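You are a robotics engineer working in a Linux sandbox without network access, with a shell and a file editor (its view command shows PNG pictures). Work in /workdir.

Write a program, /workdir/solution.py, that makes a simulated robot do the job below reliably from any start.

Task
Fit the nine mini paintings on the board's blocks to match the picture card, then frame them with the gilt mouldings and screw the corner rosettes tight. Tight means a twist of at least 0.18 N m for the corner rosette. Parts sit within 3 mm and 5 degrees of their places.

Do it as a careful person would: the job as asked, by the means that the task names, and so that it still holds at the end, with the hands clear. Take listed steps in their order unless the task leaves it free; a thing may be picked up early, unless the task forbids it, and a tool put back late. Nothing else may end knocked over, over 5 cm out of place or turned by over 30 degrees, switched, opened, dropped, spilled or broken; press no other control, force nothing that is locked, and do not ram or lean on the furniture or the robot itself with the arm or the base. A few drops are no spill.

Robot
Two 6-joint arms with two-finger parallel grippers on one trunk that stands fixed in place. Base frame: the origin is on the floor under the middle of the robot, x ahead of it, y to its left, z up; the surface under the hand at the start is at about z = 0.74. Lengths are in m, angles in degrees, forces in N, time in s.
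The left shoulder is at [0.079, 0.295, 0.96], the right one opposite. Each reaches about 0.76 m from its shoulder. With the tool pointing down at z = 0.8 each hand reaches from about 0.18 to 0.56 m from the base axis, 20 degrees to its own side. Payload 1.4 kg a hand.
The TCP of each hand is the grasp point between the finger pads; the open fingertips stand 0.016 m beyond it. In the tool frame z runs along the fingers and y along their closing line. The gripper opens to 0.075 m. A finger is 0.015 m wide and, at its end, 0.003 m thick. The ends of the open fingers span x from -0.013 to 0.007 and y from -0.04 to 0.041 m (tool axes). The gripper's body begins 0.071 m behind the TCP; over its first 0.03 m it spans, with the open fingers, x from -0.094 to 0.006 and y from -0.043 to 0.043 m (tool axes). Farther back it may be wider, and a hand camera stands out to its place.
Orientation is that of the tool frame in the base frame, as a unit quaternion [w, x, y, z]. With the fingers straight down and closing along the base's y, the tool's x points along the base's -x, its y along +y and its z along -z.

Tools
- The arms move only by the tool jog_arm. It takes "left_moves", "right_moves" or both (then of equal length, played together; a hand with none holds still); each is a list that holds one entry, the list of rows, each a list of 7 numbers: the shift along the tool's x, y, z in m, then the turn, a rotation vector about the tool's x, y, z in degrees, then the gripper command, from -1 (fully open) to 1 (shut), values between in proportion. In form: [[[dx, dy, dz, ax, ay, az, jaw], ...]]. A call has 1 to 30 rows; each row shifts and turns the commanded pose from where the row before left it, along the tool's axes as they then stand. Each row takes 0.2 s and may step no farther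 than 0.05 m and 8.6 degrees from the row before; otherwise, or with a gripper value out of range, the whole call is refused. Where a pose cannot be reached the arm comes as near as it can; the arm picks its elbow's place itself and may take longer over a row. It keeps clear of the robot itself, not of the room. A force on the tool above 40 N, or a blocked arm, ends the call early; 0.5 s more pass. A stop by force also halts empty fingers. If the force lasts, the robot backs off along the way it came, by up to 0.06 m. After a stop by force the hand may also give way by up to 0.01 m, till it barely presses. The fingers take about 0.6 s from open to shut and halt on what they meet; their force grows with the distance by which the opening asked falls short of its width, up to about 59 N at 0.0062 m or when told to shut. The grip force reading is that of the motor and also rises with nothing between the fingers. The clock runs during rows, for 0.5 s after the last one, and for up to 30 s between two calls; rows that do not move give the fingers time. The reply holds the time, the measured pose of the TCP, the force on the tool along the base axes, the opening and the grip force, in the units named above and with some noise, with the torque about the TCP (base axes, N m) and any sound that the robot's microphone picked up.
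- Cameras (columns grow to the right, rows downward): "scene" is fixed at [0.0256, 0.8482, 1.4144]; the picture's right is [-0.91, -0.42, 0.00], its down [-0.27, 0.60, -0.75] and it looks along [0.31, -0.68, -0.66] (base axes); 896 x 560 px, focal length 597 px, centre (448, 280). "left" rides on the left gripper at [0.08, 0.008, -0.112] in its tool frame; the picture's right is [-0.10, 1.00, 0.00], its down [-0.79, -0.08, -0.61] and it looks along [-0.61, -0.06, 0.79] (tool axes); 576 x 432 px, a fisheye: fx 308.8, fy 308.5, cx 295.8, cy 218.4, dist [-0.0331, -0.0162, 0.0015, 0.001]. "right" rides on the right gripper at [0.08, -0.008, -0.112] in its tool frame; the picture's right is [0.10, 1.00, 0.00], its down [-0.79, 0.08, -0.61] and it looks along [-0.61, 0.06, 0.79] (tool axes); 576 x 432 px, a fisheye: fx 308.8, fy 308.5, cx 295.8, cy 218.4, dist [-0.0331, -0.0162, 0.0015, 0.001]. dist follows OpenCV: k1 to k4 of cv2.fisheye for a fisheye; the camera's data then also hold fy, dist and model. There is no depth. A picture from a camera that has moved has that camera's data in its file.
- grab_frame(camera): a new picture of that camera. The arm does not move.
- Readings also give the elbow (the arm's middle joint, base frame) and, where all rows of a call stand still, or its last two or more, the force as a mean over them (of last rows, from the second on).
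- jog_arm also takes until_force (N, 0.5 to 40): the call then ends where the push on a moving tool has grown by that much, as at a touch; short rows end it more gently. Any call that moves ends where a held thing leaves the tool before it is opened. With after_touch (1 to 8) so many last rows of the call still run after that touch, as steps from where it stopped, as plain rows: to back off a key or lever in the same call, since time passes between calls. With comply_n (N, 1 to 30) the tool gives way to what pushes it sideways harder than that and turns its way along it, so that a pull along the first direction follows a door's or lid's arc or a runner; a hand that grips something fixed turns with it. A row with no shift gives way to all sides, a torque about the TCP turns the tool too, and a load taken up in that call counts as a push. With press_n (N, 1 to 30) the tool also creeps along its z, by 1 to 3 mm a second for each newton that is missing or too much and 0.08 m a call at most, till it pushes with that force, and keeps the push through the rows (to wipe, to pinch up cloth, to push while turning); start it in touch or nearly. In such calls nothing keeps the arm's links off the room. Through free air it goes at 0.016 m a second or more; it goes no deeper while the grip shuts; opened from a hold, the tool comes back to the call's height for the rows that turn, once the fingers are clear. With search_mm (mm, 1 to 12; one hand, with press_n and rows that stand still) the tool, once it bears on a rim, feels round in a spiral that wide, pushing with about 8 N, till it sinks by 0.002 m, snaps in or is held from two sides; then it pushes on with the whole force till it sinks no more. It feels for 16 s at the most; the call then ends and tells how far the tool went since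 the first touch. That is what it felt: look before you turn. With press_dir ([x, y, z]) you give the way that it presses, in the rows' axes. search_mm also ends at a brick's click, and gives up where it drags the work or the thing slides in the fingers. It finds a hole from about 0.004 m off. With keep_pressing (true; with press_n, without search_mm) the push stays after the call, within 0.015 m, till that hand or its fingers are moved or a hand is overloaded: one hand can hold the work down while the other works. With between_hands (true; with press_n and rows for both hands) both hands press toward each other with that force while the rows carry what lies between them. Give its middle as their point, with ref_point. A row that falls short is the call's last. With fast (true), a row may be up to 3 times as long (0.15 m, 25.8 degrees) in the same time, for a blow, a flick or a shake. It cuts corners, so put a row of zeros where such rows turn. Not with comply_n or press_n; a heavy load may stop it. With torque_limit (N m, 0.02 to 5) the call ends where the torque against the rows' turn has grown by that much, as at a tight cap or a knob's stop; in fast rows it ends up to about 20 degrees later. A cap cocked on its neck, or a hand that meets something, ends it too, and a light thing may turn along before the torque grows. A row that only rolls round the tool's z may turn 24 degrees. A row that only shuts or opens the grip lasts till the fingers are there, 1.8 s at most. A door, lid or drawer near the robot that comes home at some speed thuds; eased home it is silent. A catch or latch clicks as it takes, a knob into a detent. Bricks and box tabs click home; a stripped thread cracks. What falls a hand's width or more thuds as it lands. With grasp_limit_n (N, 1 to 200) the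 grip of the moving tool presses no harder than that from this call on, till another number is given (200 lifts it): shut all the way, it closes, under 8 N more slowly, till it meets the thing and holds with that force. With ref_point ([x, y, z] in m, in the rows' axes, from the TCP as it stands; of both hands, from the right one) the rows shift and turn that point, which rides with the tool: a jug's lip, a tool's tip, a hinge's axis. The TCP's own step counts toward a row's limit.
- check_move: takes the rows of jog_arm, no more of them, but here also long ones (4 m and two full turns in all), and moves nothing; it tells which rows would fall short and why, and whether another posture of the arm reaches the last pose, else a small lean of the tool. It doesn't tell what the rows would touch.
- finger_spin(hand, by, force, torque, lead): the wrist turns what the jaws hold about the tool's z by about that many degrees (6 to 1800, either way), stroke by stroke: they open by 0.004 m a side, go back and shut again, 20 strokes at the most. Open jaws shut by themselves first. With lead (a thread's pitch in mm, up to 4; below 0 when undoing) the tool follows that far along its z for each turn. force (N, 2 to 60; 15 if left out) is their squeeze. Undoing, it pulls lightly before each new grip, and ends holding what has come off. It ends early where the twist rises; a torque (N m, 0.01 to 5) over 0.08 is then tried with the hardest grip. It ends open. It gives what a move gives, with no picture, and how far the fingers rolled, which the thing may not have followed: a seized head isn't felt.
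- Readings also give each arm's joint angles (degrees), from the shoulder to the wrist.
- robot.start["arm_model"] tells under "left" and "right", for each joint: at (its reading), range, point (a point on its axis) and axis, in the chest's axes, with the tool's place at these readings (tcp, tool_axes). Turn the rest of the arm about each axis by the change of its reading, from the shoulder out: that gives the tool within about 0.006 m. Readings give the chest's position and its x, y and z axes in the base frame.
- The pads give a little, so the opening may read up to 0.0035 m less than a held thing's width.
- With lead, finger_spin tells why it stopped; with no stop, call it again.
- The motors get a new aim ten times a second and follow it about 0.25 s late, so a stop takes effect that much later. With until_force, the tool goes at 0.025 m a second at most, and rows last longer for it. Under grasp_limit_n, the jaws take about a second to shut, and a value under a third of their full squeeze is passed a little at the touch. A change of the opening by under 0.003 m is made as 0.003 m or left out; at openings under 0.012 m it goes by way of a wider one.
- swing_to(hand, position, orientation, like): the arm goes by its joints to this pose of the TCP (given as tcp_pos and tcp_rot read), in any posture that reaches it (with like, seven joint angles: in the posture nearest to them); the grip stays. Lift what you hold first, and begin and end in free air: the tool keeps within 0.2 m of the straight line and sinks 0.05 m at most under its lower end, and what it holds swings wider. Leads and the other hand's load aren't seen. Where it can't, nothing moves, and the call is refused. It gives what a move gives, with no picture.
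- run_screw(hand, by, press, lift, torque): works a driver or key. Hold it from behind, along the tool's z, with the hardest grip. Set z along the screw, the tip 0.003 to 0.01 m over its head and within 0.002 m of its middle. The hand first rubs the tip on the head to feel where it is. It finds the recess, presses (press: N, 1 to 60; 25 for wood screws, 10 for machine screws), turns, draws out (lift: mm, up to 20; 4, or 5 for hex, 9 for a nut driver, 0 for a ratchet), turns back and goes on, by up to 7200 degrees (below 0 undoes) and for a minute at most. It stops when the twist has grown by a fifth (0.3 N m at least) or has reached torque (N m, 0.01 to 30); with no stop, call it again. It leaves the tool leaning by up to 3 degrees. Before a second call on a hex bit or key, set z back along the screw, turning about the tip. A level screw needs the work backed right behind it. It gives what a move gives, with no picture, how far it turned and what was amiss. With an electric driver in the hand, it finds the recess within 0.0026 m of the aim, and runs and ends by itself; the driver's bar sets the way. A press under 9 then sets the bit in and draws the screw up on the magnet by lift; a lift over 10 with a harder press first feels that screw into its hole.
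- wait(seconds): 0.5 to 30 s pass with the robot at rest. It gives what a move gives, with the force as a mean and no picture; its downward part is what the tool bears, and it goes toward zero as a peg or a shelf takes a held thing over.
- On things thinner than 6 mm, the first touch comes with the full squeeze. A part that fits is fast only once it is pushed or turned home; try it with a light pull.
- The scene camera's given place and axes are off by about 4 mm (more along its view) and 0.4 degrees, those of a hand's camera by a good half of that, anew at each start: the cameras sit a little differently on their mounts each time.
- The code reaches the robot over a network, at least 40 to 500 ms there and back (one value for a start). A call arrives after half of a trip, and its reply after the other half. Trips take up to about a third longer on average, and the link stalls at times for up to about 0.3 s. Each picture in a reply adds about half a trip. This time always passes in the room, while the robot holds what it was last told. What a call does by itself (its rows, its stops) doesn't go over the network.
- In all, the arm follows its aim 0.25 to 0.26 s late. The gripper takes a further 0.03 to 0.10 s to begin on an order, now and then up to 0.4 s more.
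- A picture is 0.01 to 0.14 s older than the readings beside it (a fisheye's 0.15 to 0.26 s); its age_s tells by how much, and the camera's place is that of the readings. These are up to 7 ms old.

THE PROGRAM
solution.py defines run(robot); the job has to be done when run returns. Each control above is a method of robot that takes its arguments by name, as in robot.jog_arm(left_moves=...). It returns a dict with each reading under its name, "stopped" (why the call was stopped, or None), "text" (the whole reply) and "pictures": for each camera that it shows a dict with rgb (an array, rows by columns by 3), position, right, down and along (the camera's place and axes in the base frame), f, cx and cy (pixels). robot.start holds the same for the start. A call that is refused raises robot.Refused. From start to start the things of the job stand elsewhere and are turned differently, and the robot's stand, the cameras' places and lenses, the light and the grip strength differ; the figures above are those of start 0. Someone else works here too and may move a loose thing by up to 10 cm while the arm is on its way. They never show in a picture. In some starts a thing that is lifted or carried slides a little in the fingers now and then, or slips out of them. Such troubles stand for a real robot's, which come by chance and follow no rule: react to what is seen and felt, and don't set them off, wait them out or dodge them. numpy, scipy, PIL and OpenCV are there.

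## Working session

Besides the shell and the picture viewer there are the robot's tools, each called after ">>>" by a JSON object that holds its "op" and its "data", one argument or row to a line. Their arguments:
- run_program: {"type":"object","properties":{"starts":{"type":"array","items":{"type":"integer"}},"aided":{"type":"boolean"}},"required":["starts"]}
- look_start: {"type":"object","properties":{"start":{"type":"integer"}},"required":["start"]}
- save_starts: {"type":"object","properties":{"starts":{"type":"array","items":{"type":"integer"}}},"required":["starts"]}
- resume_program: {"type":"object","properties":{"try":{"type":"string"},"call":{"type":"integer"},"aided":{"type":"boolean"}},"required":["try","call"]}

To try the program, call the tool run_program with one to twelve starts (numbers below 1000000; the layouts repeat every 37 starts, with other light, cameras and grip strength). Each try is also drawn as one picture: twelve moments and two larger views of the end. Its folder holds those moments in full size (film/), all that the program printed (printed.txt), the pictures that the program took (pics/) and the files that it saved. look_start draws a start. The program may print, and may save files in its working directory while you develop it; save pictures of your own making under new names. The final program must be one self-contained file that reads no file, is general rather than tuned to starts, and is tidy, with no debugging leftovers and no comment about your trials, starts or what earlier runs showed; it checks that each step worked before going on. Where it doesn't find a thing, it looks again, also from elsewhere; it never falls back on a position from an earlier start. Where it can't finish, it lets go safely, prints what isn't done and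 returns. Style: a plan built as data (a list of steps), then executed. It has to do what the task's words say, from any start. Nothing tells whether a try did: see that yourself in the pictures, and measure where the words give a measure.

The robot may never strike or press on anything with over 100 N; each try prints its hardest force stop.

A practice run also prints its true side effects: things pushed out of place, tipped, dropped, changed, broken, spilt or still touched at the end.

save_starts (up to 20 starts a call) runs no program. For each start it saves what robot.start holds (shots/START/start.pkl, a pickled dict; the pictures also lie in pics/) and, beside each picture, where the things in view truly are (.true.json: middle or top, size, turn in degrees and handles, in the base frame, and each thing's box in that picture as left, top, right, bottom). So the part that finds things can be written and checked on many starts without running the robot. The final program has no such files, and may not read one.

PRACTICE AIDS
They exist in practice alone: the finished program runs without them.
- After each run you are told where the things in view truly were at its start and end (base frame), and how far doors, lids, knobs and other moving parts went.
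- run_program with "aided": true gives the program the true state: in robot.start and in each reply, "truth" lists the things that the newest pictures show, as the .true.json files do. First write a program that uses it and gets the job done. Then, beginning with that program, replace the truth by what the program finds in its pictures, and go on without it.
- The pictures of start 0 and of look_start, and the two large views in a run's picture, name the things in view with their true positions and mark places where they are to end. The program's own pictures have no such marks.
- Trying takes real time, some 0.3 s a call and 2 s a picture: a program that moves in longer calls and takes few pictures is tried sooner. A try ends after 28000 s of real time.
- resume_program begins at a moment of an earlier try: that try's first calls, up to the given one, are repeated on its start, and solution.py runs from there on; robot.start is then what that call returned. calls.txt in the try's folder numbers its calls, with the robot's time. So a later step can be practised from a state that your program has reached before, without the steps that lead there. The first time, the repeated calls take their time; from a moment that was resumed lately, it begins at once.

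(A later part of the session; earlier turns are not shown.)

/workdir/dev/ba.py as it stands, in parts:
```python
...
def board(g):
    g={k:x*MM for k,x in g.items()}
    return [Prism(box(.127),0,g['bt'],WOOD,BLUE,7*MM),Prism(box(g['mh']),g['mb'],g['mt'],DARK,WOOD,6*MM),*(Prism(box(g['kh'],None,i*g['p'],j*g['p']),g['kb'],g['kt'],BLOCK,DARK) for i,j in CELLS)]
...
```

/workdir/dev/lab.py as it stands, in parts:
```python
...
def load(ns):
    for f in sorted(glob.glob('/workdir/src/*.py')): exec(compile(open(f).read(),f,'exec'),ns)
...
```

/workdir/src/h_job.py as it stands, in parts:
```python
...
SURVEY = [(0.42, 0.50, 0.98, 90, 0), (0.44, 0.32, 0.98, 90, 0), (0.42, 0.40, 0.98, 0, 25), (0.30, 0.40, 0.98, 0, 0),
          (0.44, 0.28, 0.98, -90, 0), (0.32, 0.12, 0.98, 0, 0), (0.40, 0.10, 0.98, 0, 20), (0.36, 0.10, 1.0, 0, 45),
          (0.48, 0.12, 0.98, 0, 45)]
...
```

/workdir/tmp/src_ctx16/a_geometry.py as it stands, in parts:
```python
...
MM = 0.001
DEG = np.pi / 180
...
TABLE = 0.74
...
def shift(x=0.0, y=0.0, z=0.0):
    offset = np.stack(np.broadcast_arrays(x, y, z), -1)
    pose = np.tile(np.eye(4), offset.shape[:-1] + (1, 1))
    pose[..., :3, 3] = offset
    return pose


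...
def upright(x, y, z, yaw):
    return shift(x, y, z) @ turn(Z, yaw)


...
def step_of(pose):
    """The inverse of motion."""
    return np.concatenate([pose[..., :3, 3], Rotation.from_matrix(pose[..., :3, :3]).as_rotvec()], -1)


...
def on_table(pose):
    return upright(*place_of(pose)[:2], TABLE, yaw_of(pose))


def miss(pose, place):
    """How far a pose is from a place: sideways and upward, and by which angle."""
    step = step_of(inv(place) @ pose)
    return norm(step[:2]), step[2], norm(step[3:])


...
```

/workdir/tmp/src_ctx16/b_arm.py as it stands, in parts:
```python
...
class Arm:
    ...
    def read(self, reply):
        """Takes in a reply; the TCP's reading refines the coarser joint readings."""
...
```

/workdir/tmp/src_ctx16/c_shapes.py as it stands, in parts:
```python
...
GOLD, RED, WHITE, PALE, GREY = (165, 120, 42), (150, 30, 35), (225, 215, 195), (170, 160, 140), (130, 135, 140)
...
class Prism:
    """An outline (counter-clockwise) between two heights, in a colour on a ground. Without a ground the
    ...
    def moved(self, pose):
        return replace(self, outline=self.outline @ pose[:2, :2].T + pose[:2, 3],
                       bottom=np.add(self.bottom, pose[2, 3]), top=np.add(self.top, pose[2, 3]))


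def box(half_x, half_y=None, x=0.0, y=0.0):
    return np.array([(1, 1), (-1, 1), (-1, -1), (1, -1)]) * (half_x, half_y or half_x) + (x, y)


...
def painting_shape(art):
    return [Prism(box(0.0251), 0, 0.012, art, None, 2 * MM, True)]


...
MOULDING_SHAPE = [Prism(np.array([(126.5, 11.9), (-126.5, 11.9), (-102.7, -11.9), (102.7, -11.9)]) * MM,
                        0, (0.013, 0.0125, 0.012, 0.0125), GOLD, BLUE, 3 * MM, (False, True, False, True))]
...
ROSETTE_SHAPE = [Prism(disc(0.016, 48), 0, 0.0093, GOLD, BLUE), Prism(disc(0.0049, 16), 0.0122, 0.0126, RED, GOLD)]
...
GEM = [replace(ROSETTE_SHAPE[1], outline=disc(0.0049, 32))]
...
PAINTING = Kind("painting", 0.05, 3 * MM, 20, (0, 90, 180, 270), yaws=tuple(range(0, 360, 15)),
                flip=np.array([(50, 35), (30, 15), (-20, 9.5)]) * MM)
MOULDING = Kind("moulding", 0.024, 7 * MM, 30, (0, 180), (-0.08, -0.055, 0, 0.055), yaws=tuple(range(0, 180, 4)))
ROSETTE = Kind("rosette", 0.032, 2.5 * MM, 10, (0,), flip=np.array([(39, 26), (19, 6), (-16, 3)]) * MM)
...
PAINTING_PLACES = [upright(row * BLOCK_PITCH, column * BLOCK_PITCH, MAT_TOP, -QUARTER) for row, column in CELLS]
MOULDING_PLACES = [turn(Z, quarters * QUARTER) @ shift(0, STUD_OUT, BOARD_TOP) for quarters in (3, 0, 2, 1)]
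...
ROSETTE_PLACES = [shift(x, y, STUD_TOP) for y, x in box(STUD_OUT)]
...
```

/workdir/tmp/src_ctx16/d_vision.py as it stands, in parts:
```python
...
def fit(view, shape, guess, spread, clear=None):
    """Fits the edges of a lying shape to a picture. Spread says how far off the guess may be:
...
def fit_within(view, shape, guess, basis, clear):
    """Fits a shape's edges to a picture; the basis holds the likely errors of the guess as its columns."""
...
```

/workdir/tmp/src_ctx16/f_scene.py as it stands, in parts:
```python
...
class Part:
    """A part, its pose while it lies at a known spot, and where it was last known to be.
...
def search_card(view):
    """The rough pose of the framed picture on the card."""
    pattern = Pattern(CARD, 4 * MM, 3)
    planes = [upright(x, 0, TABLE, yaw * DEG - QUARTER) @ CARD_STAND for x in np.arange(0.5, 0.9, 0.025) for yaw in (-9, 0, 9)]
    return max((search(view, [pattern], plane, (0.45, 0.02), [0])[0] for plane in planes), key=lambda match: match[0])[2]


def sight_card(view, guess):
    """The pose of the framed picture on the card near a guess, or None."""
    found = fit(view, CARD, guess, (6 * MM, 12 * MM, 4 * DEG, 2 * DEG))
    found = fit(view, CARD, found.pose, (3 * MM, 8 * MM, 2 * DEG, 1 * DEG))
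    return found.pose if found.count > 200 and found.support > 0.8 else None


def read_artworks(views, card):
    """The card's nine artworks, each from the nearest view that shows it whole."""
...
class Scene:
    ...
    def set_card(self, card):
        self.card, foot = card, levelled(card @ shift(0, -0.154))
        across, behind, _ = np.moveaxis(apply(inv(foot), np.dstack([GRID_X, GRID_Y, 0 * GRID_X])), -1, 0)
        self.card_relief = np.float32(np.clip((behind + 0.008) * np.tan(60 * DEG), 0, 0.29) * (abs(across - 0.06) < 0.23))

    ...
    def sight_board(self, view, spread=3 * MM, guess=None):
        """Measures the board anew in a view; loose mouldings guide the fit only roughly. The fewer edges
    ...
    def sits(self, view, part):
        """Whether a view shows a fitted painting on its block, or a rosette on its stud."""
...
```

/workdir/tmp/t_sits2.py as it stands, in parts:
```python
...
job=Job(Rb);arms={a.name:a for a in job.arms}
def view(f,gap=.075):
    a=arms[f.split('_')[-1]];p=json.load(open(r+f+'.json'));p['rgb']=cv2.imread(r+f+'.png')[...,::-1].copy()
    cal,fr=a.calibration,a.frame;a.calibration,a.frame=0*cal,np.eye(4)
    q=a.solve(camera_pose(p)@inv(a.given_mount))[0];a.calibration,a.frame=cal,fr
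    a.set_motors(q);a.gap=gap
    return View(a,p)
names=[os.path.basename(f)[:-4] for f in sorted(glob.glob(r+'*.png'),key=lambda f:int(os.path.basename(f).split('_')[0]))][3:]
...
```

```bash
cd /workdir; cat > tmp/t_sits4.py <<'E'
src=open('tmp/t_sits2.py').read()
exec(src.split('boards=[]')[0])
for a,(c,f) in zip(job.arms,pickle.load(open('tmp/cal37010.pkl','rb'))):a.calibration,a.frame=c,f
sc=job.scene
vs=[[view(n) for n in names[:40] if n.endswith(a.name)][:len(SURVEY)] for a in job.arms]
cv=[v for some in vs for v in some[-2:]][::-1]
card=next(c for c in (sight_card(v,search_card(v)) for v in cv) if c is not None)
sc.set_card(card);arts=read_artworks(cv+vs[0]+vs[1],card);print(len(arts))
sc.paintings=[Part(PAINTING,painting_shape(a)) for a in arts]
sc.parts=sc.paintings+[Part(MOULDING,MOULDING_SHAPE) for _ in range(4)]+[Part(ROSETTE,ROSETTE_SHAPE) for _ in range(4)]
P=[q.moved(pl) for pl in PAINTING_PLACES for q in [Prism(box(.0251),0,.012,GREY,None,2*MM,True)]]
def free(v):
    best=max((fit(v,P,upright(x,y,TABLE,0),(6*MM,10*MM,3*DEG,4*DEG)) for x in(.39,.405,.42) for y in(0,.014,.028)),key=lambda f:f.count)
    for _ in range(3):best=fit(v,P,best.pose,(2*MM,5*MM,2*DEG,1*DEG))
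    return best.pose
sc.board=on_table(free(view('1532_right')))
for p,pl in zip(sc.parts,PAINTING_PLACES+MOULDING_PLACES+ROSETTE_PLACES):p.place,p.pose=pl,sc.board@pl
ros=sc.parts[15]
for n in names:
    k=int(n.split('_')[0])
    if not 1529<=k<=1666: continue
    close=n[:4] in '1539 1562 1587 1614 1637 1658 1666'
    v=view(n,.052 if close else .075);ok=sc.sight_board(v);ref=free(v)
    place=sc.board@ros.place
    g=fit_within(v,GEM,place@shift(z=-5*MM),np.diag([MM,MM,4*MM,1e-3,1e-3,1e-3]),v.clear);a,h,_=miss(g.pose,place)
    print(n,'CLOSE' if close else '     ',ok,'off',np.round(step_of(inv(ref)@sc.board)*([1e3]*3+[1/DEG]*3),1),'gem %.2f aside %.1f above %.1f'%(g.support,a*1e3,h*1e3),sc.sits(v,ros))
E
timeout 550 python tmp/t_sits4.py
```

```text
9
1529_left       True off [ 0.  -0.3 -0.5 -0.1 -0.1  0.1] gem 0.00 aside 0.0 above -5.0 False
1532_right       True off [ 0.   0.2 -0.1  0.  -0.  -0. ] gem 1.00 aside 0.7 above -2.2 True
1535_left       True off [ 0.5 -0.1 -0.4 -0.1 -0.1 -0. ] gem 1.00 aside 0.3 above -3.7 True
1539_right CLOSE True off [ 0.  -0.1  0.1 -0.  -0.1 -0. ] gem 1.00 aside 0.6 above -1.9 True
1541_right       True off [ 0.  -0.1  0.1 -0.  -0.1 -0. ] gem 1.00 aside 0.6 above -2.4 True
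1550_right       True off [ 0.1  0.2 -0.3 -0.1 -0.1 -0.1] gem 0.00 aside 0.0 above -5.0 False
1553_left       True off [-0.  -0.4 -0.4 -0.  -0.1  0.1] gem 0.00 aside 0.0 above -5.0 False
1556_right       True off [ 0.   0.1 -0.1  0.  -0.1 -0. ] gem 1.00 aside 0.7 above -1.8 True
1559_left       True off [ 0.5 -0.  -0.4 -0.1 -0.1 -0. ] gem 1.00 aside 0.2 above -3.5 True
1562_right CLOSE True off [ 0.   0.   0.   0.  -0.1 -0. ] gem 1.00 aside 0.6 above -2.0 True
1564_right       True off [ 0.  -0.   0.  -0.  -0.1 -0. ] gem 1.00 aside 0.8 above -2.3 True
1566_right       True off [-0. -0.  0. -0. -0. -0.] gem 1.00 aside 0.8 above -2.7 True
1575_right       True off [ 0.1  0.2 -0.3 -0.  -0.1 -0.1] gem 0.00 aside 0.0 above -5.0 False
1578_left       True off [ 0.  -0.2 -0.2  0.  -0.1  0.1] gem 0.00 aside 0.0 above -5.0 False
1581_right       True off [ 0.   0.1 -0.1  0.  -0.  -0. ] gem 1.00 aside 0.6 above -1.9 True
1584_left       True off [ 0.5 -0.  -0.4 -0.  -0.1  0. ] gem 1.00 aside 0.3 above -3.4 True
1587_right CLOSE True off [ 0.  -0.1  0.1 -0.  -0.1 -0. ] gem 1.00 aside 0.5 above -1.8 True
1589_right       True off [ 0.  -0.   0.  -0.  -0.1 -0. ] gem 1.00 aside 0.8 above -2.5 True
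1591_right       True off [ 0.  -0.   0.  -0.  -0.1 -0. ] gem 1.00 aside 0.8 above -2.3 True
1593_right       True off [-0.  -0.   0.1 -0.  -0.  -0. ] gem 1.00 aside 0.3 above -3.7 True
1602_left       True off [-0.1  0.2  0.4 -0.   0.5 -0.1] gem 0.00 aside 0.0 above -5.0 False
1605_left       True off [-0.1 -1.  -0.9 -0.1 -0.2  0.2] gem 0.00 aside 0.0 above -5.0 False
1608_right       True off [ 0.   0.2 -0.1  0.  -0.  -0. ] gem 1.00 aside 0.7 above -2.0 True
1611_left       True off [ 0.5 -0.  -0.4 -0.  -0.1  0. ] gem 1.00 aside 0.3 above -3.6 True
1614_right CLOSE True off [ 0.  -0.1  0.1 -0.  -0.1 -0. ] gem 1.00 aside 0.6 above -1.8 True
1616_right       True off [-0.  0.  0.  0.  0.  0.] gem 1.00 aside 1.2 above -2.8 True
1625_right       True off [ 0.1  0.2 -0.3 -0.  -0.1 -0.1] gem 0.00 aside 0.0 above -5.0 False
1628_left       True off [ 0.  -0.2 -0.2  0.  -0.1  0.1] gem 0.00 aside 0.0 above -5.0 False
1631_right       True off [ 0.   0.1 -0.1  0.  -0.  -0. ] gem 1.00 aside 0.6 above -1.9 True
1634_left       True off [ 0.5 -0.  -0.4 -0.1 -0.1 -0. ] gem 1.00 aside 0.3 above -3.4 True
1637_right CLOSE True off [ 0.  -0.  -0.  -0.  -0.1 -0. ] gem 1.00 aside 0.9 above -1.9 True
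1639_right       True off [ 0.  -0.1  0.1 -0.1 -0.1 -0. ] gem 1.00 aside 0.7 above -2.6 True
1648_right       True off [ 0.1  0.2 -0.3 -0.1 -0.1 -0.1] gem 0.00 aside 0.0 above -5.0 False
1651_left       True off [ 0.  -0.2 -0.2  0.  -0.1  0.1] gem 0.00 aside 0.0 above -5.0 False
1654_right       True off [ 0.1  0.1 -0.1  0.  -0.1 -0. ] gem 1.00 aside 0.7 above -1.9 True
1656_right       True off [ 0.1  0.  -0.  -0.  -0.  -0. ] gem 1.00 aside 0.2 above -3.4 True
1658_right CLOSE True off [-0.  0. -0.  0.  0.  0.] gem 1.00 aside 1.2 above -2.5 True
1666_right CLOSE True off [-0. -0.  0. -0. -0. -0.] gem 1.00 aside 1.0 above -2.6 True
```

```bash
cd /workdir; cmp solution.py tmp/plain_057.py && cmp solution.py runs/060_start37010/solution.py && echo "unchanged since the 24 tries"; grep -nE "^(import|from) " solution.py; echo "file access / truth / debug:"; grep -nE "open\(|pickle|imread|imwrite|np\.load|truth|/workdir|TODO" solution.py; grep -n "print(" solution.py; echo "tries with a slip: $(grep -l 'left the tool' runs/0{57,58,60}_start*/printed.txt | wc -l)"
```

```text
unchanged since the 24 tries
8:from contextlib import suppress
9:from dataclasses import dataclass, replace
10:from functools import cached_property, partial
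11:from itertools import groupby, product
13:import cv2
14:import numpy as np
15:from numpy.linalg import inv, norm
16:from scipy.optimize import least_squares, linprog
17:from scipy.spatial.transform import Rotation
file access / truth / debug:
2258:        print(f"{name}: {setback}")
2282:    print("Not done: " + "; ".join(undone) if undone else "Done.")
tries with a slip: 8
```

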